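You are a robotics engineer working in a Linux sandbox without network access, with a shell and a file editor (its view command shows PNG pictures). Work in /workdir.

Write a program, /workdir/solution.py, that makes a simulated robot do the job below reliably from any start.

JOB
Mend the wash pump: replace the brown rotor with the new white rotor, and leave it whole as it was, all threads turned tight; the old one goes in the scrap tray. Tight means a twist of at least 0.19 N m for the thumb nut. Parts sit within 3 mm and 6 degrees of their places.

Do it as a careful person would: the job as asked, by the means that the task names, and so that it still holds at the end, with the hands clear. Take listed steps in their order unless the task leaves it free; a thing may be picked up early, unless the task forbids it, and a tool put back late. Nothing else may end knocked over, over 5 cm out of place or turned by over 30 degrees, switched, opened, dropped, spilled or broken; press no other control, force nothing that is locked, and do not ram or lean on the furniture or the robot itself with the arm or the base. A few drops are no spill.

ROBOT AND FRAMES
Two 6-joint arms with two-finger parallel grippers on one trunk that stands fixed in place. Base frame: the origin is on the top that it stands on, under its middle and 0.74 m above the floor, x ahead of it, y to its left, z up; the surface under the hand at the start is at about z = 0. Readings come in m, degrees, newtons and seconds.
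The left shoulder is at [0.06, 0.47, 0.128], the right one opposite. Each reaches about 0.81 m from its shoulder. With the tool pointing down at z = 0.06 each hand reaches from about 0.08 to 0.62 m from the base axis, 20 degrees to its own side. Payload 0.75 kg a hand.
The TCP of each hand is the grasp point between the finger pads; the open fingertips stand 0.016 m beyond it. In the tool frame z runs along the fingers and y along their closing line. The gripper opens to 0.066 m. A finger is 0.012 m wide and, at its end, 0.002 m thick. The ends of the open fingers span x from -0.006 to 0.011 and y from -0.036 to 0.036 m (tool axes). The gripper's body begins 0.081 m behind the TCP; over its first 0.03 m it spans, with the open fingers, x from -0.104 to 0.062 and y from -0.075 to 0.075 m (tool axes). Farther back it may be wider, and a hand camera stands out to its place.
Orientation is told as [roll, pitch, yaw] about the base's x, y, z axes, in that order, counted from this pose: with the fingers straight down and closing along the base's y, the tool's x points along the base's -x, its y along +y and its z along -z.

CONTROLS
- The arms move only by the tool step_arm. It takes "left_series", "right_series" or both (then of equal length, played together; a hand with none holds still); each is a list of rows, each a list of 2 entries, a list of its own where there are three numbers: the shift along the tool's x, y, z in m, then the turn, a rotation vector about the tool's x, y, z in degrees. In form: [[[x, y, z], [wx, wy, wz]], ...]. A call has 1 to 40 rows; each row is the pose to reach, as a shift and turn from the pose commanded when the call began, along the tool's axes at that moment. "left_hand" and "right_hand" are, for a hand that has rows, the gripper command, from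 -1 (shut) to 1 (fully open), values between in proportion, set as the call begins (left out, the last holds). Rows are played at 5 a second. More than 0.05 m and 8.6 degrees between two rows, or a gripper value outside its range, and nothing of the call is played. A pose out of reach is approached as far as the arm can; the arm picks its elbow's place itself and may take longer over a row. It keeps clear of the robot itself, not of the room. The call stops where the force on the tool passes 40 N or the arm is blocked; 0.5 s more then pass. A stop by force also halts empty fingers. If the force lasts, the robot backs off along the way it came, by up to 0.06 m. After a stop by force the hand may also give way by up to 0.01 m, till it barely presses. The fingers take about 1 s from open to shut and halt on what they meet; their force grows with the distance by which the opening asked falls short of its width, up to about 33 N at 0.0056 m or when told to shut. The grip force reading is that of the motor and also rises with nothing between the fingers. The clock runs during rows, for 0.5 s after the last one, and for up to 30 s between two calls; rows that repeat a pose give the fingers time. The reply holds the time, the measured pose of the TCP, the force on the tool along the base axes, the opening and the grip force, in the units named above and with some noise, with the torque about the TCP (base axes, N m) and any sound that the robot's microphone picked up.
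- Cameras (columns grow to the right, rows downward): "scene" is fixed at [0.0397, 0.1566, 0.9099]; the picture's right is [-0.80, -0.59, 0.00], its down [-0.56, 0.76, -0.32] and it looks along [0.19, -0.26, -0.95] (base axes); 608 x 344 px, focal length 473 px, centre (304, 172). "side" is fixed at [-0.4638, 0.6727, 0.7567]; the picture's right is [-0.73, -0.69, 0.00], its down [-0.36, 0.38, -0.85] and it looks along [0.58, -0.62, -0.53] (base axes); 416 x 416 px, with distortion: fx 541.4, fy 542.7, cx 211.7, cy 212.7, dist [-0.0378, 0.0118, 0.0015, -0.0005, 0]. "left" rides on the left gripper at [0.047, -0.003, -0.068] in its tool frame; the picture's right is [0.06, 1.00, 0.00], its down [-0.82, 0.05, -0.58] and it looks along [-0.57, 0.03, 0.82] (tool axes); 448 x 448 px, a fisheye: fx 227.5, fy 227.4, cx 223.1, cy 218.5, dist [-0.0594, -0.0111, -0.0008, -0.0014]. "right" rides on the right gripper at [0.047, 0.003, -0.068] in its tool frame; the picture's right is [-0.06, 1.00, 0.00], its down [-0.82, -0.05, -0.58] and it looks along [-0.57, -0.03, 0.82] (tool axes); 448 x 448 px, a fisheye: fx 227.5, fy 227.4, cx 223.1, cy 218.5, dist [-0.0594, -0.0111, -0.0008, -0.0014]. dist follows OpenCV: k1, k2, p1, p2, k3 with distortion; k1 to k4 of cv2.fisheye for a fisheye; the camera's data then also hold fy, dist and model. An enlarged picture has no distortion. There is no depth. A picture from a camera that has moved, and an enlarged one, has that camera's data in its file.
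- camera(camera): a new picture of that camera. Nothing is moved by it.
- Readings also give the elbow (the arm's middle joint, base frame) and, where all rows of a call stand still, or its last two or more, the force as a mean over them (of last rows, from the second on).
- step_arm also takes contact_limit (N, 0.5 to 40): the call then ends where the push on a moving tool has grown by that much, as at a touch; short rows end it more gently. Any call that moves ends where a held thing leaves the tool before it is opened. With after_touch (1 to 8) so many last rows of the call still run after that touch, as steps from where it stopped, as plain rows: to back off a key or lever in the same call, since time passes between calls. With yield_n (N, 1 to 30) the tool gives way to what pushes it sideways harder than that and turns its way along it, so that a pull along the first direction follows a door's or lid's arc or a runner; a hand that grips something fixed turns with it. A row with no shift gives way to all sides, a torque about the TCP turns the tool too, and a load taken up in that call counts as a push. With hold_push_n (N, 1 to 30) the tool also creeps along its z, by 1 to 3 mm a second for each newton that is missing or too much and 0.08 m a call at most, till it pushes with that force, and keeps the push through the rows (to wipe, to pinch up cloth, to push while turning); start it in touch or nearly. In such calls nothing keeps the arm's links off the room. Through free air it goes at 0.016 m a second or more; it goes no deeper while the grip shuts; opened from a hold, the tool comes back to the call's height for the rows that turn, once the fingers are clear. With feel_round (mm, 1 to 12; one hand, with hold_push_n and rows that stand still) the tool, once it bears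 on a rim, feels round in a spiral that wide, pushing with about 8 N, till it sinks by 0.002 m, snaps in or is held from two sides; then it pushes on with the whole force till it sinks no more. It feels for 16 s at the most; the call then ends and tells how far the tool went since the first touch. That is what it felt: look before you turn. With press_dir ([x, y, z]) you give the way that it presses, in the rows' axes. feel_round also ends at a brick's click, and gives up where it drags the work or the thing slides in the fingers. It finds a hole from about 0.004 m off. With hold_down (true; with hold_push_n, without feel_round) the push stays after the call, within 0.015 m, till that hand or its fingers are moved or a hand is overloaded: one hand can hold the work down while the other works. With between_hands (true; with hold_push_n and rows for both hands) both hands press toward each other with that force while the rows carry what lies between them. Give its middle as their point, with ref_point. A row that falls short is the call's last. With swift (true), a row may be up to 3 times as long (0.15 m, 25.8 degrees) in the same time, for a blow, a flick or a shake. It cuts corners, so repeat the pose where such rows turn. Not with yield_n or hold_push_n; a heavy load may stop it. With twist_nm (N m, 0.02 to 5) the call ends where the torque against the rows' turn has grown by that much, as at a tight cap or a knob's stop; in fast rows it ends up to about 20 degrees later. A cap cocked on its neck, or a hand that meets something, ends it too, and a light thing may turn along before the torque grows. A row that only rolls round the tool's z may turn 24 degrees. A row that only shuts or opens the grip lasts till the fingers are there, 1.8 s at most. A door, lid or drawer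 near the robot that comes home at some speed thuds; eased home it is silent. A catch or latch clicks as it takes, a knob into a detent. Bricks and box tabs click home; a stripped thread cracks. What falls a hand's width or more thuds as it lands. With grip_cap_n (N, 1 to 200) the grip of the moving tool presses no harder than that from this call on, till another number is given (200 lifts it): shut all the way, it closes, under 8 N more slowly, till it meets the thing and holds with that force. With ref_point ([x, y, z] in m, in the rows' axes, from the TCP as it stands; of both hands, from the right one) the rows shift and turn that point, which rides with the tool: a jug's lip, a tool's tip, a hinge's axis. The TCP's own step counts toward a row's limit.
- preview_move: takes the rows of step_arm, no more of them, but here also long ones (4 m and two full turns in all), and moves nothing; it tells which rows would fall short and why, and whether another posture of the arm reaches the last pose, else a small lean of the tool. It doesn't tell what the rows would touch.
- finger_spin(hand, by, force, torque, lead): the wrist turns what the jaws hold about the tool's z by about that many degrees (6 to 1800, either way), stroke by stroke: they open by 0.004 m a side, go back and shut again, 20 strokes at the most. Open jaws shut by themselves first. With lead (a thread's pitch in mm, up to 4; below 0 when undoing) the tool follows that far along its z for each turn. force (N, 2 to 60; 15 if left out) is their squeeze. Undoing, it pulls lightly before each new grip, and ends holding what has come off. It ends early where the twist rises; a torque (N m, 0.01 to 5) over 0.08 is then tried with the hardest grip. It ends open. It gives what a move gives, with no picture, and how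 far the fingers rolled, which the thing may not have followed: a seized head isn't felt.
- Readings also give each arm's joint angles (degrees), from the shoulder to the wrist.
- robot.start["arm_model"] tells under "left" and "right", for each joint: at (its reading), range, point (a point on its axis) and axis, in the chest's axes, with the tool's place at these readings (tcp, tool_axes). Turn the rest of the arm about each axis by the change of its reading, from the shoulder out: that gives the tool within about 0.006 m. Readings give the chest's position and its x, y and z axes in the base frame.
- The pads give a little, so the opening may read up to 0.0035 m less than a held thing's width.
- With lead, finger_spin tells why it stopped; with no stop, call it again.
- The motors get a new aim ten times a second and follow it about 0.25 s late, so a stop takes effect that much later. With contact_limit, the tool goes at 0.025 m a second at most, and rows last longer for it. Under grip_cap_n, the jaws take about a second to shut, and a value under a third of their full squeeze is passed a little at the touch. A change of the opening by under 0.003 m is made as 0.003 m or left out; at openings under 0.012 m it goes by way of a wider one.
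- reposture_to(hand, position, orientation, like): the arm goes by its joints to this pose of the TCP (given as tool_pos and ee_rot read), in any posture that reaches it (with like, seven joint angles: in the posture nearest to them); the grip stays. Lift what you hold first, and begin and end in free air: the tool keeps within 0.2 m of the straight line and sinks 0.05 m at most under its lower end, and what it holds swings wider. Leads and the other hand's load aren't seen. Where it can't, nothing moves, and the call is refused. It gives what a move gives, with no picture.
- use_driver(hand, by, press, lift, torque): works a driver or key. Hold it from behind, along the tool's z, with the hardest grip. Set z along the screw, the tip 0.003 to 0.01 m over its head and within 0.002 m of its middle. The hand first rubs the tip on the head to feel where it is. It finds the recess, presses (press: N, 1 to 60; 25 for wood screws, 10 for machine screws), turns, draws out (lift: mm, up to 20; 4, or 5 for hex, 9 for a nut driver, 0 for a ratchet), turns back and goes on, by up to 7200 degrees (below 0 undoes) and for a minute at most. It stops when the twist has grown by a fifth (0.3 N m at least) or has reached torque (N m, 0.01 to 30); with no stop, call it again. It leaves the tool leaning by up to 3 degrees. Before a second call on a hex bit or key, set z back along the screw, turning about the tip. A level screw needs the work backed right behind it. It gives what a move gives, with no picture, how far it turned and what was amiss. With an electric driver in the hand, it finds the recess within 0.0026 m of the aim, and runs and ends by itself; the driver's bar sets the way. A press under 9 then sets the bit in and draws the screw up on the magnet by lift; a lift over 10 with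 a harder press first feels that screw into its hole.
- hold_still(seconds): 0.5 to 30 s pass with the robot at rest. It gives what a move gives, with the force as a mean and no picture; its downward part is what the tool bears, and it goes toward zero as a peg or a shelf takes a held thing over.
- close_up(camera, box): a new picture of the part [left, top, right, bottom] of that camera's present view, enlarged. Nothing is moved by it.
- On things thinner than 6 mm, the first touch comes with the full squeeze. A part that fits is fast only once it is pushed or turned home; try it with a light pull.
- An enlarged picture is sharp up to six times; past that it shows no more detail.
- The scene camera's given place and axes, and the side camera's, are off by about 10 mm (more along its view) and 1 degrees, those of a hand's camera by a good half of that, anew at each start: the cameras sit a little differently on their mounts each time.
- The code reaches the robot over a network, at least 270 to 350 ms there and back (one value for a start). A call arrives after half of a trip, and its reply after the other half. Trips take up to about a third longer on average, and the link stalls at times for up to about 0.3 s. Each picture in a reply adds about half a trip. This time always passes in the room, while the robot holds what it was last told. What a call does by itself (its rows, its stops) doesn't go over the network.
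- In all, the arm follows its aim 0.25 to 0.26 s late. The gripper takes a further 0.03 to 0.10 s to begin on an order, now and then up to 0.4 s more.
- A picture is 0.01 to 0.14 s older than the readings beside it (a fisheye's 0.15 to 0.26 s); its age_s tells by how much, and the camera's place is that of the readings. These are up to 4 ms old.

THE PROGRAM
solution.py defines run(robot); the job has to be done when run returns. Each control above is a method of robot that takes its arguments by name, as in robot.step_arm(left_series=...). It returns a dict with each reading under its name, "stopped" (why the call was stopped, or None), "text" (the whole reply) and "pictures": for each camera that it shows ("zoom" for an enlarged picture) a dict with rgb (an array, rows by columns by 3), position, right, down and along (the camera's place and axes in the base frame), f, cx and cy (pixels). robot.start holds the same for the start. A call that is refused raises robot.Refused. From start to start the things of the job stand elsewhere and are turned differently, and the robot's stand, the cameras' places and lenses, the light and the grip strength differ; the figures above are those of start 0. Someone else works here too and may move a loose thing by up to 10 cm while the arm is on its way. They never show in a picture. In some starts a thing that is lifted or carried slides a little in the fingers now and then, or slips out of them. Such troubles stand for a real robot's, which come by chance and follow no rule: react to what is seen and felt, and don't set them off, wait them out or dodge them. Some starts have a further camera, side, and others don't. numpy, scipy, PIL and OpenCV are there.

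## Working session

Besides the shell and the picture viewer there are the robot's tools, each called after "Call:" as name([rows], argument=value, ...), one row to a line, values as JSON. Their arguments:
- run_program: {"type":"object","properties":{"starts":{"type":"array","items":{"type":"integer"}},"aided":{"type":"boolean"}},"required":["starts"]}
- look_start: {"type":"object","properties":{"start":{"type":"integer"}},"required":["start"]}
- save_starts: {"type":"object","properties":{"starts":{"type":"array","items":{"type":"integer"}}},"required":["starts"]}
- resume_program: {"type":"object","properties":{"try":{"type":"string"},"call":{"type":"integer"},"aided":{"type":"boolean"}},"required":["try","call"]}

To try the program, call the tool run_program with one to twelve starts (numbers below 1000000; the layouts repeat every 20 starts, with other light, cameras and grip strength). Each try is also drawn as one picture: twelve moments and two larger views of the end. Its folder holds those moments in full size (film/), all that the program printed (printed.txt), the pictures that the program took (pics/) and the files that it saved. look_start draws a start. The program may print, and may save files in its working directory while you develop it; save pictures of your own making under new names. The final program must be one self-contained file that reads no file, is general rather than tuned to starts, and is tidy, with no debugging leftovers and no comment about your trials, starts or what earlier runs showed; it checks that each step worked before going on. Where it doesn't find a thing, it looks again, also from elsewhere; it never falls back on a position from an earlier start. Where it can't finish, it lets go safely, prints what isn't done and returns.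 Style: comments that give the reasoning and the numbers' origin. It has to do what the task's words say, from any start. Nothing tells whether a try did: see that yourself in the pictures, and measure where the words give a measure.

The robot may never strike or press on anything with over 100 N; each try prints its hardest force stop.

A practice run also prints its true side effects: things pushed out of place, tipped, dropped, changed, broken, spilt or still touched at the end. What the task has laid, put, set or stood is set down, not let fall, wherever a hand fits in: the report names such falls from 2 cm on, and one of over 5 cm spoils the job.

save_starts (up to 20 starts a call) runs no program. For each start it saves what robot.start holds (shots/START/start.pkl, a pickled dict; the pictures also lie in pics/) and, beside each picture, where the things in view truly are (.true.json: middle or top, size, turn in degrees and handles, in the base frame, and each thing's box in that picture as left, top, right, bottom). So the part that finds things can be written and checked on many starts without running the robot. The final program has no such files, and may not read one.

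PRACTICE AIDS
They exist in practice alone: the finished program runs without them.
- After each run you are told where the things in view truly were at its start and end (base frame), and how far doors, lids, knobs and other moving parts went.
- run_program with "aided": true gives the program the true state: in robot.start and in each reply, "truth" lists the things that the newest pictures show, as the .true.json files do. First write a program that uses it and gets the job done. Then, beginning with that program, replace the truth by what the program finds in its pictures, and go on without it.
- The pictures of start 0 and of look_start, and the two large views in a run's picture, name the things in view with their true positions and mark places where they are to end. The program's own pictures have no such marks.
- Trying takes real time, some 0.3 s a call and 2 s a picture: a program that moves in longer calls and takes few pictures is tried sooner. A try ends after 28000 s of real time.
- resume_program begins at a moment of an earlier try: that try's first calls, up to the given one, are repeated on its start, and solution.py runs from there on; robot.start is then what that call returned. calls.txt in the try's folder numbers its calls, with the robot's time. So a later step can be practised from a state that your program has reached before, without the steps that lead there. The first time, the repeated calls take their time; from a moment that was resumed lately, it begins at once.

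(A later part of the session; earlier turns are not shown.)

```bash
cd /workdir; ls; ls src dev runs; wc -l src/*.py dev/*.py; cat src/10_geometry.py src/20_picture.py
```

```text
dev
pics
runs
shots
solution.py
src
start0
summ.py
dev:
ba0.py
base.py
e1.py
e2.py
e3.py
e4.py
e5.py
kin.py
mont.py
rig.py
rig2.py
t1.py
t2.py
t3.py
t4.py
t5.py
t6.py
t7.py
t8.py
tools.py
views.pkl
xb.sh

runs:
002_start4
003_start4
004_start4
005_start4
006_start4
006_start9
007_start1
007_start4
007_start8
007_start9
008_start1

src:
10_geometry.py
20_picture.py
30_parts.py
40_arm.py
   87 src/10_geometry.py
  226 src/20_picture.py
   53 src/30_parts.py
  264 src/40_arm.py
   33 dev/ba0.py
   59 dev/base.py
   19 dev/e1.py
   34 dev/e2.py
   16 dev/e3.py
   22 dev/e4.py
   13 dev/e5.py
   22 dev/kin.py
   11 dev/mont.py
   39 dev/rig.py
   48 dev/rig2.py
   36 dev/t1.py
   16 dev/t2.py
   15 dev/t3.py
   16 dev/t4.py
   31 dev/t5.py
   18 dev/t6.py
   48 dev/t7.py
   27 dev/t8.py
   25 dev/tools.py
 1178 total
import cv2
import numpy as np
from scipy.spatial.transform import Rotation

# ---------------------------------------------------------------------------
# Frames. Lengths are in mm and angles in degrees; a pose is a 4 x 4 matrix.
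# ---------------------------------------------------------------------------

UP = np.array([0.0, 0.0, 1.0])
FINGERS_DOWN = np.diag([-1.0, 1.0, -1.0])   # the tool's axes at roll = pitch = yaw = 0


def turn(vector):
    return cv2.Rodrigues(np.radians(np.array(vector, float)))[0]


def turn_vector(matrix):
    return Rotation.from_matrix(matrix[:3, :3]).as_rotvec(degrees=True)


def pose(place=(0, 0, 0), axes=np.eye(3)):
    matrix = np.eye(4)
    matrix[:3, :3], matrix[:3, 3] = axes, place
    return matrix


def inverse(matrix):
    return pose(-matrix[:3, :3].T @ matrix[:3, 3], matrix[:3, :3].T)


def carry(matrix, points):
    return np.asarray(points, float) @ matrix[:3, :3].T + matrix[:3, 3]


def nudge(six):
    """The pose for a shift and a rotation vector."""
    return pose(six[:3], turn(six[3:]))


def six_of(matrix):
    return np.r_[matrix[:3, 3], turn_vector(matrix)]


def gap(target, actual):
    """The shift and the turn, in the outer frame's axes, that lead from one pose to another."""
    return np.r_[target[:3, 3] - actual[:3, 3], turn_vector(target[:3, :3] @ actual[:3, :3].T)]


def bridged(matrix, six):
    return pose(matrix[:3, 3] + six[:3], turn(six[3:]) @ matrix[:3, :3])


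def pointing_down(place, yaw=0.0):
    return pose(place, turn([0, 0, yaw]) @ FINGERS_DOWN)


def shifted(matrix, by):
    return pose(matrix[:3, 3] + by, matrix[:3, :3])


def upright(place, yaw=0.0):
    return pose(place, turn([0, 0, yaw]))


def yaw_of(matrix):
    """The yaw of a part or of a tool that points down; both have y level."""
    return np.degrees(np.arctan2(-matrix[0, 1], matrix[1, 1]))


def tilt_of(matrix):
    return np.degrees(np.arccos(min(1.0, abs(matrix[2, 2]))))


def unit(vectors):
    vectors = np.asarray(vectors, float)
    return vectors / (np.linalg.norm(vectors, axis=-1, keepdims=True) + 1e-12)


def length(vector):
    return float(np.linalg.norm(vector))


def swing(start, end):
    """The shortest rotation that takes one direction to another."""
    axis = np.cross(start, end)
    return turn(unit(axis) * np.degrees(np.arctan2(length(axis), np.dot(start, end))))


# ---------------------------------------------------------------------------
# Pictures, and fitting a known outline to their edges.
# ---------------------------------------------------------------------------

# Each edge is sought in the mix of red, green and blue that shows it best.
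LIGHT, YELLOW, RED, BLUE = range(4)
MIXES = np.array([[1 / 3, 1 / 3, 1 / 3], [0.5, 0.5, -1], [1, -1, 0], [-1, 0, 1]], np.float32)


def bench_grey(rgb):
    """The colour of the grey bench, which fills much of any wide picture."""
    pixels = rgb[::3, ::3].reshape(-1, 3).astype(float)
    top = pixels.max(1)
    grey = pixels[(top > 60) & (top - pixels.min(1) < 0.2 * top)]
    return np.median(grey, axis=0) if len(grey) > 50 else np.full(3, 120.0)


class Picture:
    """A picture in units of the bench's grey, with its lens."""

    def __init__(self, data, grey):
        self.rgb = (data["rgb"] / grey).astype(np.float32)
        self.mixes = self.rgb @ MIXES.T
        self.size = np.array(self.rgb.shape[1::-1])
        self.told = pose(1000 * np.asarray(data["position"]),
                         turn(turn_vector(np.stack([data[k] for k in ("right", "down", "along")], 1))))
        self.focal = np.array([data["f"], data.get("fy", data["f"])])
        self.centre = np.array([data["cx"], data["cy"]]) - 0.5   # pixel centres lie at halves
        self.fisheye = data["dist"] if data.get("model") == "fisheye" else None

    def bend(self, angle):
        k = self.fisheye
        return angle * (1 + k[0] * angle ** 2 + k[1] * angle ** 4 + k[2] * angle ** 6 + k[3] * angle ** 8)

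    def pixels(self, points):
        """Where points in the camera's frame appear."""
        points = np.asarray(points, float)
        if self.fisheye is None:
            flat = points[..., :2] / np.maximum(points[..., 2:], 1e-3)
        else:
            out = np.linalg.norm(points[..., :2], axis=-1, keepdims=True) + 1e-9
            angle = np.arctan2(out, points[..., 2:])
            flat = points[..., :2] / out * np.where(angle < 1.15, self.bend(angle), 9.0)   # 66 degrees: the lens's rim
        return flat * self.focal + self.centre

    def rays(self, pixels):
        """The directions, in the camera's frame, that pixels look along."""
        flat = (np.asarray(pixels, float) - self.centre) / self.focal
        if self.fisheye is None:
            return unit(np.concatenate([flat, np.ones_like(flat[..., :1])], -1))
        angles = np.linspace(0, 1.3, 200)
        angle = np.interp(np.linalg.norm(flat, axis=-1, keepdims=True), self.bend(angles), angles)
        return np.concatenate([unit(flat) * np.sin(angle), np.cos(angle)], -1)

    def inside(self, pixels, border=2):
        return ((pixels >= border) & (pixels <= self.size - 1 - border)).all(-1)

    def sample(self, image, pixels):
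        grid = pixels.reshape(len(pixels), -1, 2).astype(np.float32)
        values = cv2.remap(image, grid[..., 0], grid[..., 1], cv2.INTER_LINEAR, borderMode=cv2.BORDER_REPLICATE)
        return values.reshape(pixels.shape[:-1] + image.shape[2:])


# An outline is an array with a row for each edge point: its place, the edge's
# direction, the direction to the side where the mix is higher, the mix, the
# least step that counts as an edge, and 1 if either side may be the higher.

def edge_rows(points, along, higher, mix, step, either=False):
    rows = np.zeros((len(points), 12))
    rows[:, :3], rows[:, 3:6], rows[:, 6:9], rows[:, 9:] = points, along, higher, (mix, step, either)
    return rows


def line(start, end, higher, mix=LIGHT, step=0.1, either=False, spacing=2.0):
    start, end = np.array(start, float), np.array(end, float)
    count = max(2, int(length(end - start) / spacing))
    points = start + np.outer((np.arange(count) + 0.5) / count, end - start)
    return edge_rows(points, unit(end - start), higher, mix, step, either)


def circle(centre, radius, inner, mix=LIGHT, step=0.1, count=60, toward=None, span=90):
    """A level circle. inner is +1 where its inside is higher, -1 where lower, 0 if not known.

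    With toward, only the arc within span degrees of that direction is given.
    """
    angles = np.arange(count) * 2 * np.pi / count
    out = np.stack([np.cos(angles), np.sin(angles), 0 * angles], 1)
    if toward is not None:
        out = out[out[:, :2] @ unit(toward[:2]) > np.cos(np.radians(span))]
    return edge_rows(centre + radius * out, np.cross(UP, out), -out * (inner or 1), mix, step, inner == 0)


def flanks(centre, radius, low, high, eye, inner, mix=LIGHT, step=0.1):
    """The two sides of an upright cylinder as the eye sees them."""
    to_eye = np.r_[eye[:2] - centre, 0]
    if length(to_eye) < 1.3 * radius:
        return np.zeros((0, 12))
    rows = []
    for side in (-1, 1):
        out = turn([0, 0, side * np.degrees(np.arccos(radius / length(to_eye)))]) @ unit(to_eye)
        foot = np.r_[centre, 0] + radius * out
        rows.append(line(foot + low * UP, foot + high * UP, -out * (inner or 1), mix, step, inner == 0, 1.5))
    return np.vstack(rows)


def hidden(points, eye, solids):
    """Which points lie behind solids: upright slabs (x0, y0, x1, y1, radius, low, high) with round ends."""
    covered = np.zeros(len(points), bool)
    ray = eye - points
    rise = np.where(np.abs(ray[:, 2]) < 1e-6, 1e-6, ray[:, 2])
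    for x0, y0, x1, y1, radius, low, high in solids:
        ends = np.clip((np.array([[low], [high]]) - points[:, 2]) / rise, 0, 1)
        shares = np.linspace(ends[0], ends[1], 12)
        flat = points[:, :2] + shares[..., None] * ray[:, :2] - (x0, y0)
        spine = np.array([x1 - x0, y1 - y0], float)
        flat = flat - np.clip(flat @ spine / (spine @ spine + 1e-9), 0, 1)[..., None] * spine
        covered |= (np.linalg.norm(flat, axis=-1).min(0) < radius) & (np.abs(ends[1] - ends[0]) > 1e-4)
    return covered


def in_picture(picture, rows, view):
    """Pixels of an outline under the pose view, and the normals toward the higher side."""
    points = carry(view, rows[:, :3])
    pixels = picture.pixels(points)
    along = unit(picture.pixels(points + 0.1 * rows[:, 3:6] @ view[:3, :3].T) - pixels)
    higher = picture.pixels(points + 0.1 * rows[:, 6:9] @ view[:3, :3].T) - pixels
    normals = along[:, ::-1] * (1, -1)
    return pixels, normals * np.sign((normals * higher).sum(1))[:, None]


def best_shift(picture, rows, view, reach):
    """The shift in the picture, within reach pixels, that lays most of an outline on edges."""
    pixels, normals = in_picture(picture, rows, view)
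    smooth = cv2.GaussianBlur(picture.mixes, (0, 0), 1.5)
    slopes = [cv2.Sobel(smooth, cv2.CV_32F, *order, ksize=3, scale=0.5) for order in ((1, 0), (0, 1))]
    steps = np.arange(-reach, reach + 1, 2 if reach > 12 else 1)
    shifts = np.stack(np.meshgrid(steps, steps), -1).reshape(-1, 2)
    votes = np.zeros(len(shifts))
    for pixel, normal, (mix, step, either) in zip(pixels, normals, rows[:, 9:]):
        at = np.rint(pixel + shifts).astype(int)
        seen = picture.inside(at)
        x, y = at[seen].T
        rise = normal[0] * slopes[0][y, x, int(mix)] + normal[1] * slopes[1][y, x, int(mix)]
        beside = np.abs(normal[1] * slopes[0][y, x, int(mix)] - normal[0] * slopes[1][y, x, int(mix)])
        votes[seen] += np.clip(((np.abs(rise) if either else rise) - 1.5 * beside) / (2 * step), 0, 1)
    votes *= 1 - 0.1 * (shifts ** 2).sum(1) / reach ** 2   # of two like places, the nearer
    return shifts[np.argmax(votes)]


def nearest_edges(picture, rows, pixels, normals, spread):
    """How far along each normal the edge lies, and whether there is one."""
    offsets = np.arange(-2.5 * spread - 2, 2.5 * spread + 2.01, 0.5)
    along = normals[:, ::-1] * (1, -1)
    grid = pixels[:, None] + offsets[:, None] * normals[:, None]
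    values = sum(picture.sample(picture.mixes, grid + k * along[:, None]) for k in (-1, 0, 1)) / 3
    values = np.take_along_axis(values, rows[:, 9].astype(int)[:, None, None], 2)[..., 0]
    rises = (values[:, 6:] + values[:, 5:-1] - values[:, 1:-5] - values[:, :-6]) / 2
    rises = np.where(rows[:, 11:] > 0, np.abs(rises), rises) / rows[:, 10:11]
    before, here, after = rises[:, :-2], rises[:, 1:-1], rises[:, 2:]
    offsets = offsets[4:-4]
    worth = np.where((here >= before) & (here > after) & (here > 1), np.sqrt(np.abs(here)), 0)
    best = np.argmax(worth * np.exp(-0.5 * (offsets / spread) ** 2), 1)
    pick = np.arange(len(rows)), best
    vertex = 0.5 * (before[pick] - after[pick]) / np.minimum(before[pick] - 2 * here[pick] + after[pick], -1e-6)
    return offsets[best] + 0.5 * np.clip(vertex, -1, 1), worth[pick] > 0


class Fit:
    """The pose of a known outline in the camera's frame.

    outline(view) gives the edge points that can be seen under that pose. slack
    tells how far off the guess may be (shift and turn in the part's own axes,
    one standard deviation). The guess is first moved bodily by up to reach
    pixels, then drawn to ever nearer edges by robust least squares.
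    """

    def __init__(self, picture, outline, guess, slack, reach=0, spreads=(6, 4, 3, 2, 1.5, 1, 1)):
        self.view, self.share, self.count = guess, 0.0, 0
        self.doubt = np.array(slack, float)
        prior = np.diag(1 / np.maximum(self.doubt, 1e-4) ** 2)
        state = np.zeros(6)
        for spread in ((None,) if reach else ()) + tuple(spreads):
            rows = outline(self.view)
            pixels, normals = in_picture(picture, rows, self.view)
            seen = picture.inside(pixels, 3)
            if seen.sum() < 8:
                self.share = 0.0
                return
            rows, pixels, normals = rows[seen], pixels[seen], normals[seen]
            if spread is None:
                gaps, found = normals @ best_shift(picture, rows, self.view, reach), np.ones(len(rows), bool)
            else:
                gaps, found = nearest_edges(picture, rows, pixels, normals, spread)
            targets = pixels + gaps[:, None] * normals

            def misses(six):
                return ((picture.pixels(carry(guess @ nudge(six), rows[:, :3])) - targets) * normals).sum(1)

            for _ in range(4):
                miss = misses(state)
                slope = np.stack([(misses(state + 1e-3 * e) - miss) / 1e-3 for e in np.eye(6)], 1)
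                # Neighbouring points share their errors, so each counts as good to about a pixel.
                weight = found / (1 + (miss / (0.5 * (spread or 99))) ** 2) / (spread or 3) ** 2
                normal = slope.T @ (weight[:, None] * slope) + prior
                state = state - np.linalg.solve(normal, slope.T @ (weight * miss) + prior @ state)
            self.view = guess @ nudge(state)
            self.rows, self.targets, self.miss = rows, targets, misses(state)
            self.matched = found & (np.abs(self.miss) < 1.2)
            self.count, self.share = int(self.matched.sum()), float(self.matched.mean())
            self.covariance = np.linalg.inv(normal)
            self.doubt = np.sqrt(np.diag(self.covariance))


def best_fit(picture, outline, guess, slack, reach, enough=0.7, depths=(0,)):
    """A fit that is tried again from nearer and farther guesses while too few edges match."""
    best = None
    for depth, search in [(0, 0)][:reach < 25] + [(depth, reach) for depth in depths]:
        start = shifted(guess, depth * unit(guess[:3, 3]))
        fit = Fit(picture, outline, start, slack, search, (8, 6, 4, 3, 2, 1.5, 1, 1) if search else (5, 4, 3, 2, 1.5, 1, 1))
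        if best is None or fit.share > best.share:
            best = fit
        if best.share >= enough:
            break
    return best
```

```bash
cd /workdir; cat src/30_parts.py src/40_arm.py
```

```text
# ---------------------------------------------------------------------------
# The fingers and the pump's parts, as measured from enlarged pictures.
# ---------------------------------------------------------------------------

TIP = 15.0   # how far the fingertips stand beyond the TCP


def finger_outline(width):
    """The end of each finger and the two edges that run back from it, in the tool's frame."""
    rows = []
    for side in (-1, 1):
        y = side * width / 2
        rows += [line((-1, y, TIP), (7.3, y, TIP), (0, -side, 0), spacing=0.6),
                 line((-2.2, y + 0.1 * side, TIP - 1), (-9.7, y + 2.13 * side, TIP - 22), (0, -side, 0), spacing=1),
                 line((8.33, y + 2.38 * side, TIP - 1), (12.55, y + 11.35 * side, TIP - 22), (1, 0, 0), spacing=1)]
    return np.vstack(rows)


def behind_fingers(points, width):
    """Which points, in the tool's frame with the eye's place first, the fingers hide."""
    eye, points = points[0], points[1:]
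    covered = np.zeros(len(points), bool)
    for z in np.arange(TIP + 0.5, -45, -2.0):
        back = TIP - z
        x, y, _ = (eye + (points - eye) * ((z - eye[2]) / np.maximum(points[:, 2:] - eye[2], 1e-3))).T
        covered |= ((points[:, 2] > z) & (x > -3 - 0.36 * back) & (x < 9.3 + 0.2 * back)
                    & (np.abs(y) > width / 2 - 0.8 + 0.1 * back) & (np.abs(y) < width / 2 + 3.2 + 0.45 * back))
    return covered


# The pump's frame: the origin on the bench under the rotor, x toward the outlet.
STUDS = (np.array([0.0, 52.0]), np.array([0.0, -52.0]))
PLATE_CORNERS = np.array([[x, y, 8.0] for x in (-75, 75) for y in (-75, 75)])
MOTOR_SOLIDS = [(0, 0, 0, 0, 31, 44, 58), (0, -52, 0, 52, 11, 52, 58), (-44, -10, -44, 10, 15, 12, 42),
                (-25, -10, -25, 10, 15, 12, 42), (-66, -7, -66, 7, 4, 28, 32),
                (0, 52, 0, 52, 4, 58, 102), (0, -52, 0, -52, 4, 58, 102)]


def plate_outline(eye):
    """The yellow label, the four screws and the black cradle."""
    rows = [line((-73.2, -50, 8), (-73.2, 50, 8), (1, 0, 0), YELLOW, 0.25),
            line((-61.1, -50, 8), (-61.1, 50, 8), (-1, 0, 0), YELLOW, 0.25)]
    for side in (-1, 1):
        rows.append(line((-72, 50 * side, 8), (-63, 50 * side, 8), (0, -side, 0), YELLOW, 0.25, spacing=1))
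        z = 8 if side * eye[1] > 44.6 else 26   # the foot of a wall that faces the eye, else its top
        rows.append(line((-36, 44.6 * side, z), (36, 44.6 * side, z), (0, side, 0), LIGHT, 0.15))
        for end in (-1, 1):
            rows.append(circle(np.array([66 * end, 66 * side, 8.5]), 4.05, -1, LIGHT, 0.08, 24))
            z = 8 if end * eye[0] > 36.6 else 26
            rows.append(line((36.6 * end, 32 * side, z), (36.6 * end, 44 * side, z), (end, 0, 0), LIGHT, 0.15, spacing=1))
    return np.vstack(rows)


# ---------------------------------------------------------------------------
# The arms.
# ---------------------------------------------------------------------------

class Trouble(Exception):
    """A step has not worked."""


class Link:
    """The robot's calls, with the newest readings kept."""

    def __init__(self, robot):
        self.robot, self.readings = robot, robot.start

    def call(self, name, **arguments):
        reply = getattr(self.robot, name)(**arguments)
        if "left_tool_pos" in reply:
            self.readings = reply
        return reply


class Chain:
    """The arm as its motors report it. The third of the seven joints is a dummy."""

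    JOINTS = [0, 1, 3, 4, 5, 6]

    def __init__(self, start, side):
        model, chest = start["arm_model"][side], 1000 * np.array(start["chest position"])
        self.at = np.array(model["at"])[self.JOINTS]
        self.range = np.array(model["range"])[self.JOINTS]
        self.points = 1000 * np.array(model["point"])[self.JOINTS] + chest
        self.axes = unit(np.array(model["axis"])[self.JOINTS])
        self.home = pose(1000 * np.array(model["tcp"]) + chest, turn(turn_vector(np.array(model["tool_axes"]).T)))

    def solve(self, angles):
        """The tool's pose, and its shift and turn per degree of each joint."""
        link, points, axes = np.eye(4), [], []
        for point, axis, angle in zip(self.points, self.axes, angles - self.at):
            points.append(carry(link, point))
            axes.append(link[:3, :3] @ axis)
            spin = turn(axis * angle)
            link = link @ pose(point - spin @ point, spin)
        tool = link @ self.home
        return tool, np.vstack([np.radians(np.cross(axes, tool[:3, 3] - np.array(points))).T, np.array(axes).T])

    def angles_for(self, target, angles, tool_at=None):
        """Joint angles near the given ones that bring the tool to target, and the miss that is left."""
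        for _ in range(30):
            tool, slopes = self.solve(angles)
            miss = gap(target, tool_at(angles) if tool_at else tool)
            if length(miss) < 0.003:
                break
            step = np.linalg.solve(slopes.T @ slopes + 0.002 * np.eye(6), slopes.T @ miss)
            angles = np.clip(angles + step * min(1, 25 / np.abs(step).max()), *self.range.T)
        return angles, length(miss)


# How far each joint's command can change before friction lets it move (degrees).
DEAD_BAND = np.array([0.45, 0.8, -0.85, 0.25, 0.35, 0.4])
# A shake that dies away from twice the dead band leaves each joint in its middle.
WIGGLE = np.linspace(2.0, 0.55, 22) * (-1) ** np.arange(22)

# What is not known of an arm at first, one standard deviation: six joint offsets,
# the sag at shoulder and elbow, where it stands, how its camera sits about the
# fingertips, and a last trim that holds only near the newest picture.
DOUBTS = np.array([1.2, 0.6, 0.6, 3, 2, 2.5, 0.4, 0.3, 15, 15, 1.5,
                   0.3, 0.3, 0.4, 0.4, 0.4, 0.15, 0.5, 0.5, 0.5, 0.12, 0.12, 0.12])
TRIM = slice(17, 23)


class Arm:
    """One arm. Its poses are true ones, in the frame that the pump's plate fixes.

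    The motors' readings are off by millimetres and degrees, but smoothly so. A
    Kalman filter learns the errors from each picture of the plate, and between
    pictures the corrected readings are good to a few tenths of a millimetre.
    """

    def __init__(self, link, side):
        self.link, self.side = link, side
        self.chain = Chain(link.robot.start, side)
        first = link.robot.start["pictures"][side]
        self.grey = bench_grey(first["rgb"])
        self.lens = Picture(first, self.grey)
        self.told_mount = inverse(self.reported()) @ self.lens.told
        self.finger_mount = self.told_mount
        self.errors, self.covariance = np.zeros(len(DOUBTS)), np.diag(DOUBTS ** 2)
        self.aim = self.reported()   # the commanded pose, from which rows are counted
        self.droop = np.zeros(6)     # what to add to the joints' command so that they arrive

    # --- readings ---

    def reading(self, name):
        return self.link.readings[f"{self.side}_{name}"]

    def reported(self):
        axes = Rotation.from_euler("xyz", self.reading("ee_rot"), degrees=True).as_matrix()
        return pose(1000 * np.array(self.reading("tool_pos")), axes @ FINGERS_DOWN)

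    def angles(self, reported=None):
        rounded = np.array(self.reading("joint angles"))[Chain.JOINTS]
        return self.chain.angles_for(self.reported() if reported is None else reported, rounded)[0]

    @property
    def width(self):
        return 1000 * self.reading("width")

    @property
    def tool(self):
        return self.tool_at(self.angles())

    @property
    def shoulder(self):
        return self.chain.points[1] + self.errors[8:11]

    # --- the true arm ---

    def tool_at(self, angles, errors=None):
        errors = self.errors if errors is None else errors
        levers = self.chain.solve(angles)[1][2, 1:3] / 6   # about 1 at the usual reach
        tool = self.chain.solve(angles + errors[:6] + np.r_[0, errors[6:8] * levers, 0, 0, 0])[0]
        return bridged(shifted(tool, errors[8:11]), errors[TRIM])

    def mount(self, errors=None):
        """The camera's pose in the tool's frame."""
        errors = self.errors if errors is None else errors
        return pose((0, 0, TIP)) @ nudge(errors[11:17]) @ pose((0, 0, -TIP)) @ self.finger_mount

    def angles_for(self, target):
        """Joint angles for a true pose, or None if it is out of reach."""
        out = target[:3, 3] - self.shoulder
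        home = self.chain.home[:3, 3] - self.chain.points[1]
        swung = np.degrees(np.arctan2(out[1], out[0]) - np.arctan2(home[1], home[0]))
        seed = self.chain.at.copy()
        seed[0] += swung / self.chain.axes[0, 2]
        seed[5] += (self.wound(target) - yaw_of(self.chain.home) - swung) / np.sign(self.chain.axes[5, 2])
        angles, miss = self.chain.angles_for(target, seed, self.tool_at)
        return angles if miss < 0.1 else None

    def wound(self, tool):
        """A tool's yaw, counted so that it never jumps within the wrist's range."""
        level = swing(tool[:3, 2], -UP) @ tool[:3, :3]
        middle = -50 if self.side == "left" else 50
        return (yaw_of(level) - middle + 180) % 360 - 180 + middle

    def learn(self, picture, plate, fit):
        """Update the errors from a fit of the plate, whose pose is known."""
        self.errors[TRIM] = 0
        self.covariance[TRIM, :] = self.covariance[:, TRIM] = 0
        self.covariance[TRIM, TRIM] = np.diag(DOUBTS[TRIM] ** 2)

        def miss(errors):
            camera = self.tool_at(picture.angles, errors) @ self.mount(errors)
            return six_of(inverse(fit.view) @ inverse(camera) @ plate)

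        noise = 2 * fit.covariance + np.diag([0.05, 0.05, 0.1, 0.03, 0.03, 0.03]) ** 2
        errors = self.errors
        for _ in range(3):
            now = miss(errors)
            slopes = np.stack([(miss(errors + 0.01 * e) - now) / 0.01 for e in np.eye(len(errors))], 1)
            gain = self.covariance @ slopes.T @ np.linalg.inv(slopes @ self.covariance @ slopes.T + noise)
            errors = self.errors - gain @ (now + slopes @ (self.errors - errors))
        self.errors, self.covariance = errors, self.covariance - gain @ slopes @ self.covariance

    # --- the hand's camera ---

    def picture(self, points=None):
        """The whole fisheye view, or an enlargement that just holds the points."""
        if points is None:
            data = self.link.call("camera", camera=self.side)["pictures"][self.side]
        else:
            box = self.box_for(carry(inverse(self.tool @ self.mount()), points))
            data = self.link.call("close_up", camera=self.side, box=box)["pictures"]["zoom"]
        picture = Picture(data, self.grey)
        picture.angles = self.angles(picture.told @ inverse(self.told_mount))
        return picture

    def camera(self, picture):
        """Where the camera truly was for a picture."""
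        return self.tool_at(picture.angles) @ self.mount()

    def box_for(self, points):
        """The fisheye box whose undistorted enlargement spans points in the camera's frame."""
        flat = np.clip(points[:, :2] / np.maximum(points[:, 2:], 1), -1.45, 1.45)
        middle, half = (flat.max(0) + flat.min(0)) / 2, max(np.ptp(flat, axis=0).max() / 2, 0.16)
        wanted = np.clip([middle - half, middle + half], -1.45, 1.45)
        box = self.lens.pixels(np.c_[wanted, [1, 1]])
        for _ in range(15):
            rim = np.stack(np.meshgrid(*np.linspace(*box, 5).T), -1).reshape(-1, 2)
            rays = self.lens.rays(rim)
            flat = rays[:, :2] / rays[:, 2:]
            spanned = np.array([flat.min(0), flat.max(0)])
            box += 0.5 * self.lens.focal * (np.arctan(wanted) - np.arctan(spanned))
        box[1] = np.maximum(box[1], box[0] + 20)
        return [int(v) for v in np.clip(np.rint(box), 0, self.lens.size).ravel()]

    # --- moves ---

    def play(self, commands, **options):
        """Send commanded poses, 5 a second. Tells why the call was stopped, if it was."""
        rows = [six_of(inverse(self.aim) @ command) for command in commands]
        series = [[(row[:3] / 1000).tolist(), row[3:].tolist()] for row in rows]
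        reply = self.link.call("step_arm", **{f"{self.side}_series": series}, **options)
        self.aim = self.reported() if reply["stopped"] else commands[-1]
        return reply["stopped"]

    def command_for(self, target, extra=0.0):
        angles = self.angles_for(target)
        if angles is None:
            raise Trouble(f"a place is out of the {self.side} arm's reach")
        return self.chain.solve(angles + self.droop + extra)[0]

    def move(self, *targets, speed=130.0, spin=40.0, rest=0):
        """Go through true poses in straight lines, to within the friction's few millimetres."""
        commands, last = [], self.aim
        for target in targets:
            end = self.command_for(target)
            leans = [turn_vector(swing(-UP, tool[:3, 2])) for tool in (last, end)]
            yaws = np.array([self.wound(last), self.wound(end)])
            seconds = max(length(end[:3, 3] - last[:3, 3]) / speed,
                          np.hypot(yaws[1] - yaws[0], 1.2 * length(leans[1] - leans[0])) / spin)
            count = int(np.ceil(5 * seconds + 0.01))
            for share in np.arange(1, count + 1) / count:
                level = pointing_down(last[:3, 3] + share * (end[:3, 3] - last[:3, 3]), yaws @ [1 - share, share])
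                commands.append(bridged(level, np.r_[0, 0, 0, (1 - share) * leans[0] + share * leans[1]]))
            last = end
        commands += [last] * rest
        for first in range(0, len(commands), 20):   # 20 rows turn by less than half a turn
            stopped = self.play(commands[first:first + 20])
            if stopped:
                raise Trouble(f"the {self.side} arm was stopped: {stopped}")

    def shake_to(self, target, strength=1.0):
        """Go to a near pose with a dying shake, which undoes the joints' friction."""
        angles = self.angles_for(target)
        if angles is None:
            raise Trouble(f"a place is out of the {self.side} arm's reach")
        start = self.chain.angles_for(self.aim, self.angles())[0]
        end = angles + self.droop
        shares = np.minimum(1, np.arange(1, len(WIGGLE) + 2) / 8)
        commands = [self.chain.solve(start + share * (end - start) + strength * shake * DEAD_BAND)[0]
                    for share, shake in zip(shares, np.r_[WIGGLE, 0])]
        stopped = self.play(commands)
        if stopped:
            raise Trouble(f"the {self.side} arm was stopped: {stopped}")
        return angles - self.angles()

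    def settle(self, target, within=0.5, height=1.0, point=(0, 0, TIP), tries=7):
        """Bring a point of the tool to its place in free air; tells the sideways miss."""
        if length(gap(target, self.tool)) > 15:
            self.move(target)
        for attempt in range(tries):
            self.droop += (0.7 if attempt == 0 else 0.45) * self.shake_to(target)
            miss = carry(target, point) - carry(self.tool, point)
            if length(miss[:2]) < within * (1 + 0.1 * attempt) and abs(miss[2]) < height * (1 + 0.1 * attempt):
                break
        return length(miss[:2])

    def fingers(self, width, force=200, rows=7):
        """Set the opening; a width of 0 shuts the fingers on what they meet, with that force."""
        self.play([self.aim] * rows, **{f"{self.side}_hand": float(np.clip(width / 33 - 1, -1, 1))}, grip_cap_n=force)
        return self.width
```

```bash
cd /workdir; cat dev/rig2.py dev/e5.py dev/tools.py dev/xb.sh dev/mont.py
```

```text
import pickle,time
np.set_printoptions(precision=2,suppress=True,linewidth=200)
LOG=[]
def dump(): pickle.dump(LOG,open('log.pkl','wb'))
_call=Link.call
def _logged(self,name,**k):
    if not LOG: LOG.append(('start',{},self.robot.start))
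    r=_call(self,name,**k); LOG.append((name,k,r)); self.n=len(LOG)-1
    if r.get('truth') is not None: self.truth=r['truth']
    return r
Link.call=_logged
def things(link,name):
    t=getattr(link,'truth',None) or link.robot.start['truth']
    return [x for x in (t['things'] if isinstance(t,dict) else t) if x['name']==name]
def tr(link,*names):
    for n in names: print('   truth',n,[((1000*np.array(x['centre'])).round().tolist(),x['yaw'],x['tilt']) for x in things(link,n)])
def brief(r): print('   >>',' | '.join(l for l in r['text'].split('\n') if not l.startswith(('left_','right_','chest','clock','right joints','left joints'))))
def show(A,tag=''):
    t=A.tool; print(f'#{A.link.n}',tag,'t',A.link.readings['clock'],'tip',carry(t,(0,0,TIP)),'yaw',round(A.wound(t),1),'lean',t[:2,2]*57.3,'aim-rep',gap(A.aim,A.reported())[:3],'F',A.reading('contact_force'),'Tz',A.reading('torque')[2],'w',round(A.width,1),A.reading('grip_force'))
HS=[(0,0,0,0,31,52,90),(0,0,0,0,15,90,114),(0,-52,0,52,8,58,90),(0,52,0,52,13,93,103.5),(0,-52,0,-52,13,93,103.5),(10,-8,52,-8,11,62,82)]
def xplate(A,W,solids=HS):
    p=A.picture(carry(W,PLATE_CORNERS))
    def outl(v):
        eye=inverse(v)[:3,3]; r=plate_outline(eye); r=r[~hidden(r[:,:3],eye,MOTOR_SOLIDS+solids)]
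        return r[~behind_fingers(carry(A.mount()@v,np.vstack([eye,r[:,:3]])),A.width)]
    g=inverse(A.camera(p))@W; f=best_fit(p,outl,g,[15,15,15,4,4,4],60,0.75,(0,-10,10))
    if f.share>0.6 and f.count>60: A.learn(p,W,f)
    else: print('plate fit poor',f.share,f.count)
    return p
def xfingers(A):
    p=A.picture(carry(A.tool,[[x,y,TIP-5] for x in(-15,20) for y in(-50,50)]))
    f=best_fit(p,lambda v:finger_outline(A.width),inverse(A.told_mount),[8,8,8,.5,.5,.5],60,0.85,(0,-8,8,-16,16)); A.finger_mount=inverse(f.view)
def xsetup(robot):
    link=Link(robot); L=Arm(link,'left'); R=Arm(link,'right')
    W=pose(1000*np.array(things(link,'pump housing')[0]['centre'])-[16,0,86])
    R.move(shifted(R.tool,(0,0,260-R.tool[2,3])),pointing_down((230,-330,260)))
    L.move(shifted(L.tool,(0,0,260-L.tool[2,3])),pointing_down((220,300,200)),rest=2); xfingers(L)
    for d,y in (((0,170,150),-90),((0,0,200),-90),((0,0,200),0)):
        L.move(pointing_down(W[:3,3]+d,y),rest=3); xplate(L,W)
    return link,L,R,W
def scene_zoom(link,c,rad,cam='scene'):
    p=Picture(link.robot.start['pictures'][cam],np.ones(3)); X=carry(inverse(p.told),c); u=p.pixels(X); h=p.focal[0]*rad/X[2]
    link.call('close_up',camera=cam,box=[int(u[0]-h),int(u[1]-h),int(u[0]+h),int(u[1]+h)])
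def save_state(link,L,R,W,name): pickle.dump((link.n,W,[{k:v for k,v in A.__dict__.items() if k!='link'} for A in (L,R)]),open(name,'wb'))
def run(robot):
    try: main(robot)
    finally: dump()
def main(robot):
    link,L,R,W=xsetup(robot)
    for stud in STUDS[:1]:
        c=carry(W,np.r_[stud,0])
        L.fingers(36)
        L.settle(pointing_down(c+[0,0,125+TIP])); xplate(L,W); show(L,'above')
        print(L.settle(pointing_down(c+[0,0,112+TIP]))); show(L,'near')
        print(L.settle(pointing_down(c+[0,0,95.5+TIP]))); show(L,'round')
        L.fingers(0,15); show(L,'grip'); L.picture(c+np.array([[x,y,100] for x in(-25,25) for y in (-25,25)])); tr(link,'thumb nut')
        for i in range(8):
            r=link.call('finger_spin',hand='left',by=-360,force=15,lead=-1.5); brief(r); show(L,'spun')
            L.picture(c+np.array([[x,y,100] for x in(-25,25) for y in (-25,25)])); tr(link,'thumb nut','pump motor')
            if L.width<26: break
import json,glob,os,sys,pickle
for f in sorted(glob.glob('/workdir/src/*.py')): exec(compile(open(f).read(),f,'exec'))
np.set_printoptions(precision=2,suppress=True,linewidth=200)
def rundir(run): return glob.glob(f'/workdir/runs/{int(run):03d}_*')[0] if not str(run).startswith('/') else run
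def raw(run,n):
    f=glob.glob(f'{rundir(run)}/pics/{n}*.png')[0][:-4]
    d=json.load(open(f+'.json')); d={k:(np.array(v) if isinstance(v,list) else v) for k,v in d.items()}
    d['rgb']=cv2.imread(f+'.png')[:,:,::-1].copy(); return d
def load(run,n,cam='left'): return Picture(raw(run,n),bench_grey(raw(run,'000_'+cam)['rgb']))
def draw(pic,fits=(),k=1,tag='',outl=()):
    im=np.clip(np.sqrt(np.maximum(pic.rgb,0))*170,0,255).astype(np.uint8)[:,:,::-1]; im=cv2.resize(im,None,fx=k,fy=k,interpolation=cv2.INTER_CUBIC)
    def dot(u,c): 
        if np.abs(u).max()<1e4: cv2.circle(im,tuple(np.rint(((u+0.5)*k-0.5)*16).astype(int)),14,c,-1,cv2.LINE_AA,4)
    for f in fits:
        if not hasattr(f,'rows'): continue
        for u,m in zip(pic.pixels(carry(f.view,f.rows[:,:3])),f.matched): dot(u,(0,255,0) if m else (0,0,255))
    for v,P in outl:
        for u in pic.pixels(carry(v,np.array(P)[:,:3])): dot(u,(255,255,0))
    cv2.putText(im,str(tag),(3,14),0,0.5,(0,255,255),1); return im
def sheet(I,cols=4,out='/workdir/pics/m.png'):
    H=max(i.shape[0] for i in I); W=max(i.shape[1] for i in I)
    I=[np.pad(i,((0,H-i.shape[0]),(0,W-i.shape[1]),(0,0))) for i in I]
    while len(I)%cols: I.append(I[0]*0)
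    cv2.imwrite(out,np.vstack([np.hstack(I[i:i+cols]) for i in range(0,len(I),cols)]))
def six(T): return np.r_[T[:3,3],turn_vector(T)]
cd /workdir; cat src/10_geometry.py src/20_picture.py src/30_parts.py src/40_arm.py dev/rig2.py $1 > solution.py
import sys,cv2,glob,numpy as np,os
def mont(fs,out,cols=4,size=448):
    I=[]
    for f in fs:
        im=cv2.imread(f); h,w=im.shape[:2]; s=size/max(h,w); im=cv2.resize(im,None,fx=s,fy=s,interpolation=cv2.INTER_AREA if s<1 else cv2.INTER_CUBIC)
        c=np.zeros((size,size,3),np.uint8); c[:im.shape[0],:im.shape[1]]=im[:size,:size]
        cv2.putText(c,os.path.basename(f)[:-4],(3,14),0,0.5,(0,255,0),1); I.append(c)
    while len(I)%cols: I.append(I[0]*0)
    cv2.imwrite(out,np.vstack([np.hstack(I[i:i+cols]) for i in range(0,len(I),cols)]))
if __name__=='__main__':
    mont(sys.argv[3:],'/workdir/pics/m.png',int(sys.argv[1]),int(sys.argv[2]))
```

```bash
cd /workdir; cut -c1-420 runs/008_start1/printed.txt; ls runs/005_start4/pics | tr '\n' ' '; python dev/mont.py 3 520 runs/005_start4/pics/{046,047,055,056,064,071}_zoom.png
```

```text
#19 above t 62.0 tip [220.87  82.28 124.72] yaw 0.3 lean [-0.07  0.07] aim-rep [-0.8  -1.47  2.98] F [-0.3, -0.7, 0.5] Tz 0.0 w 35.8 0.2
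0.35885219909942023
#21 near t 73.6 tip [220.04  81.64 111.94] yaw -0.1 lean [-0.    0.16] aim-rep [ 0.15 -0.91  2.8 ] F [0.1, 0.9, 0.2] Tz -0.01 w 35.8 0.2
0.4443518757034989
#23 round t 80.1 tip [220.08  82.44  95.33] yaw 0.1 lean [-0.14  0.13] aim-rep [ 0.13 -1.62  2.9 ] F [-1.0, 0.7, -1.1] Tz 0.04 w 35.8 0.0
#24 grip t 82.9 tip [220.41  82.12  95.75] yaw 0.1 lean [-0.04  0.13] aim-rep [-0.17 -1.32  2.5 ] F [-2.0, 2.1, -0.6] Tz 0.02 w 24.3 15.9
   truth thumb nut [([220.0, 82.0, 97.0], -90.0, 0), ([220.0, -22.0, 97.0], -90.0, 0)]
   >> fingers rolled: -210.0 | strokes: 7
#26 spun t 166.1 tip [220.04  79.06  97.59] yaw 89.6 lean [ 0.45 -0.09] aim-rep [0.33 1.58 0.7 ] F [-1.7, 2.3, -1.6] Tz 0.0 w 65.6 0.1
   truth thumb nut [([220.0, 82.0, 98.0], -161.0, 0), ([221.0, -22.0, 97.0], -90.0, 0)]
   truth pump motor [([206.0, 30.0, 55.0], -90.0, 0)]
   >> fingers rolled: -124.0 | strokes: 3
#28 spun t 235.3 tip [219.83  81.46  95.99] yaw 110.2 lean [-0.19 -0.15] aim-rep [ 0.33 -0.72  2.2 ] F [0.2, 0.5, -0.5] Tz 0.0 w 65.9 0.2
   truth thumb nut [([221.0, 81.0, 98.0], -39.0, 0), ([221.0, -23.0, 97.0], -90.0, 0)]
   truth pump motor [([206.0, 29.0, 55.0], -90.0, 0)]
   >> fingers rolled: -341.0 | strokes: 4
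#30 spun t 312.7 tip [220.3   78.97  82.32] yaw 110.9 lean [-1.44  0.68] aim-rep [-0.67  2.18 15.7 ] F [-0.2, 1.9, -0.5] Tz 0.04 w 65.9 0.2
   truth thumb nut [([221.0, 82.0, 99.0], -59.0, 0), ([221.0, -22.0, 97.0], -90.0, 0)]
   truth pump motor [([206.0, 30.0, 55.0], -90.0, 0)]
   >> fingers rolled: -161.0 | strokes: 3
#32 spun t 385.0 tip [218.82  80.16  84.31] yaw 111.3 lean [-2.17  0.63] aim-rep [ 0.63  1.08 13.6 ] F [-0.8, 1.2, 0.8] Tz -0.01 w 65.9 0.1
   truth thumb nut [([219.0, 82.0, 100.0], 104.0, 0), ([221.0, -22.0, 97.0], -89.0, 0)]
   truth pump motor [([205.0, 30.0, 55.0], -89.0, 0)]
   >> fingers rolled: -33.0 | strokes: 3
#34 spun t 461.3 tip [218.82  77.87  77.66] yaw 111.9 lean [-3.13  0.89] aim-rep [ 0.23  3.58 20.1 ] F [0.9, -1.4, 2.1] Tz -0.11 w 65.9 0.1
   truth thumb nut [([220.0, 81.0, 100.0], 135.0, 0), ([220.0, -23.0, 97.0], -90.0, 0)]
   truth pump motor [([206.0, 30.0, 55.0], -90.0, 0)]
   >> fingers rolled: -64.0 | strokes: 3
#36 spun t 528.3 tip [218.62  77.05  66.36] yaw 112.4 lean [-3.86  1.  ] aim-rep [ 0.03  4.58 31.3 ] F [-0.3, -1.2, 1.8] Tz -0.03 w 65.9 0.1
   truth thumb nut [([221.0, 82.0, 100.0], -162.0, 0), ([219.0, -22.0, 97.0], -91.0, 0)]
   truth pump motor [([206.0, 30.0, 55.0], -91.0, 0)]
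   >> fingers rolled: -1.0 | strokes: 2
#38 spun t 598.8 tip [221.43  79.43  57.76] yaw 112.6 lean [-3.36  0.95] aim-rep [-2.77  2.18 40.  ] F [0.4, 1.0, 1.0] Tz -0.09 w 65.6 0.0
   truth thumb nut [([221.0, 82.0, 100.0], -174.0, 0), ([220.0, -22.0, 97.0], -91.0, 0)]
   truth pump motor [([206.0, 30.0, 55.0], -91.0, 0)]
   >> fingers rolled: -26.0 | strokes: 2
#40 spun t 672.4 tip [215.95  81.61  40.06] yaw 87.7 lean [-4.3   2.87] aim-rep [ 2.43  0.68 57.8 ] F [1.0, -0.5, -0.4] Tz -0.02 w 65.9 0.0
   truth thumb nut [([220.0, 81.0, 100.0], -173.0, 0), ([220.0, -23.0, 97.0], -90.0, 0)]
   truth pump motor [([205.0, 29.0, 55.0], -90.0, 0)]
000_left.json 000_left.png 000_right.json 000_right.png 000_scene.json 000_scene.png 000_side.json 000_side.png 004_left.json 004_left.png 005_zoom.json 005_zoom.png 006_zoom.json 006_zoom.png 007_zoom.json 007_zoom.png 011_left.json 011_left.png 012_zoom.json 012_zoom.png 016_left.json 016_left.png 017_zoom.json 017_zoom.png 020_left.json 020_left.png 022_zoom.json 022_zoom.png 026_left.json 026_left.png 027_zoom.json 027_zoom.png 031_left.json 031_left.png 032_zoom.json 032_zoom.png 037_left.json 037_left.png 039_zoom.json 039_zoom.png 045_left.json 045_left.png 046_zoom.json 046_zoom.png 047_zoom.json 047_zoom.png 054_left.json 054_left.png 055_zoom.json 055_zoom.png 056_zoom.json 056_zoom.png 063_left.json 063_left.png 064_zoom.json 064_zoom.png 070_left.json 070_left.png 071_zoom.json 071_zoom.png 076_left.json 076_left.png 077_zoom.json 077_zoom.png 080_left.json 080_left.png 081_zoom.json 081_zoom.png 083_left.json 083_left.png 084_zoom.json 084_zoom.png 087_left.json 087_left.png 088_zoom.json 088_zoom.png 
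```

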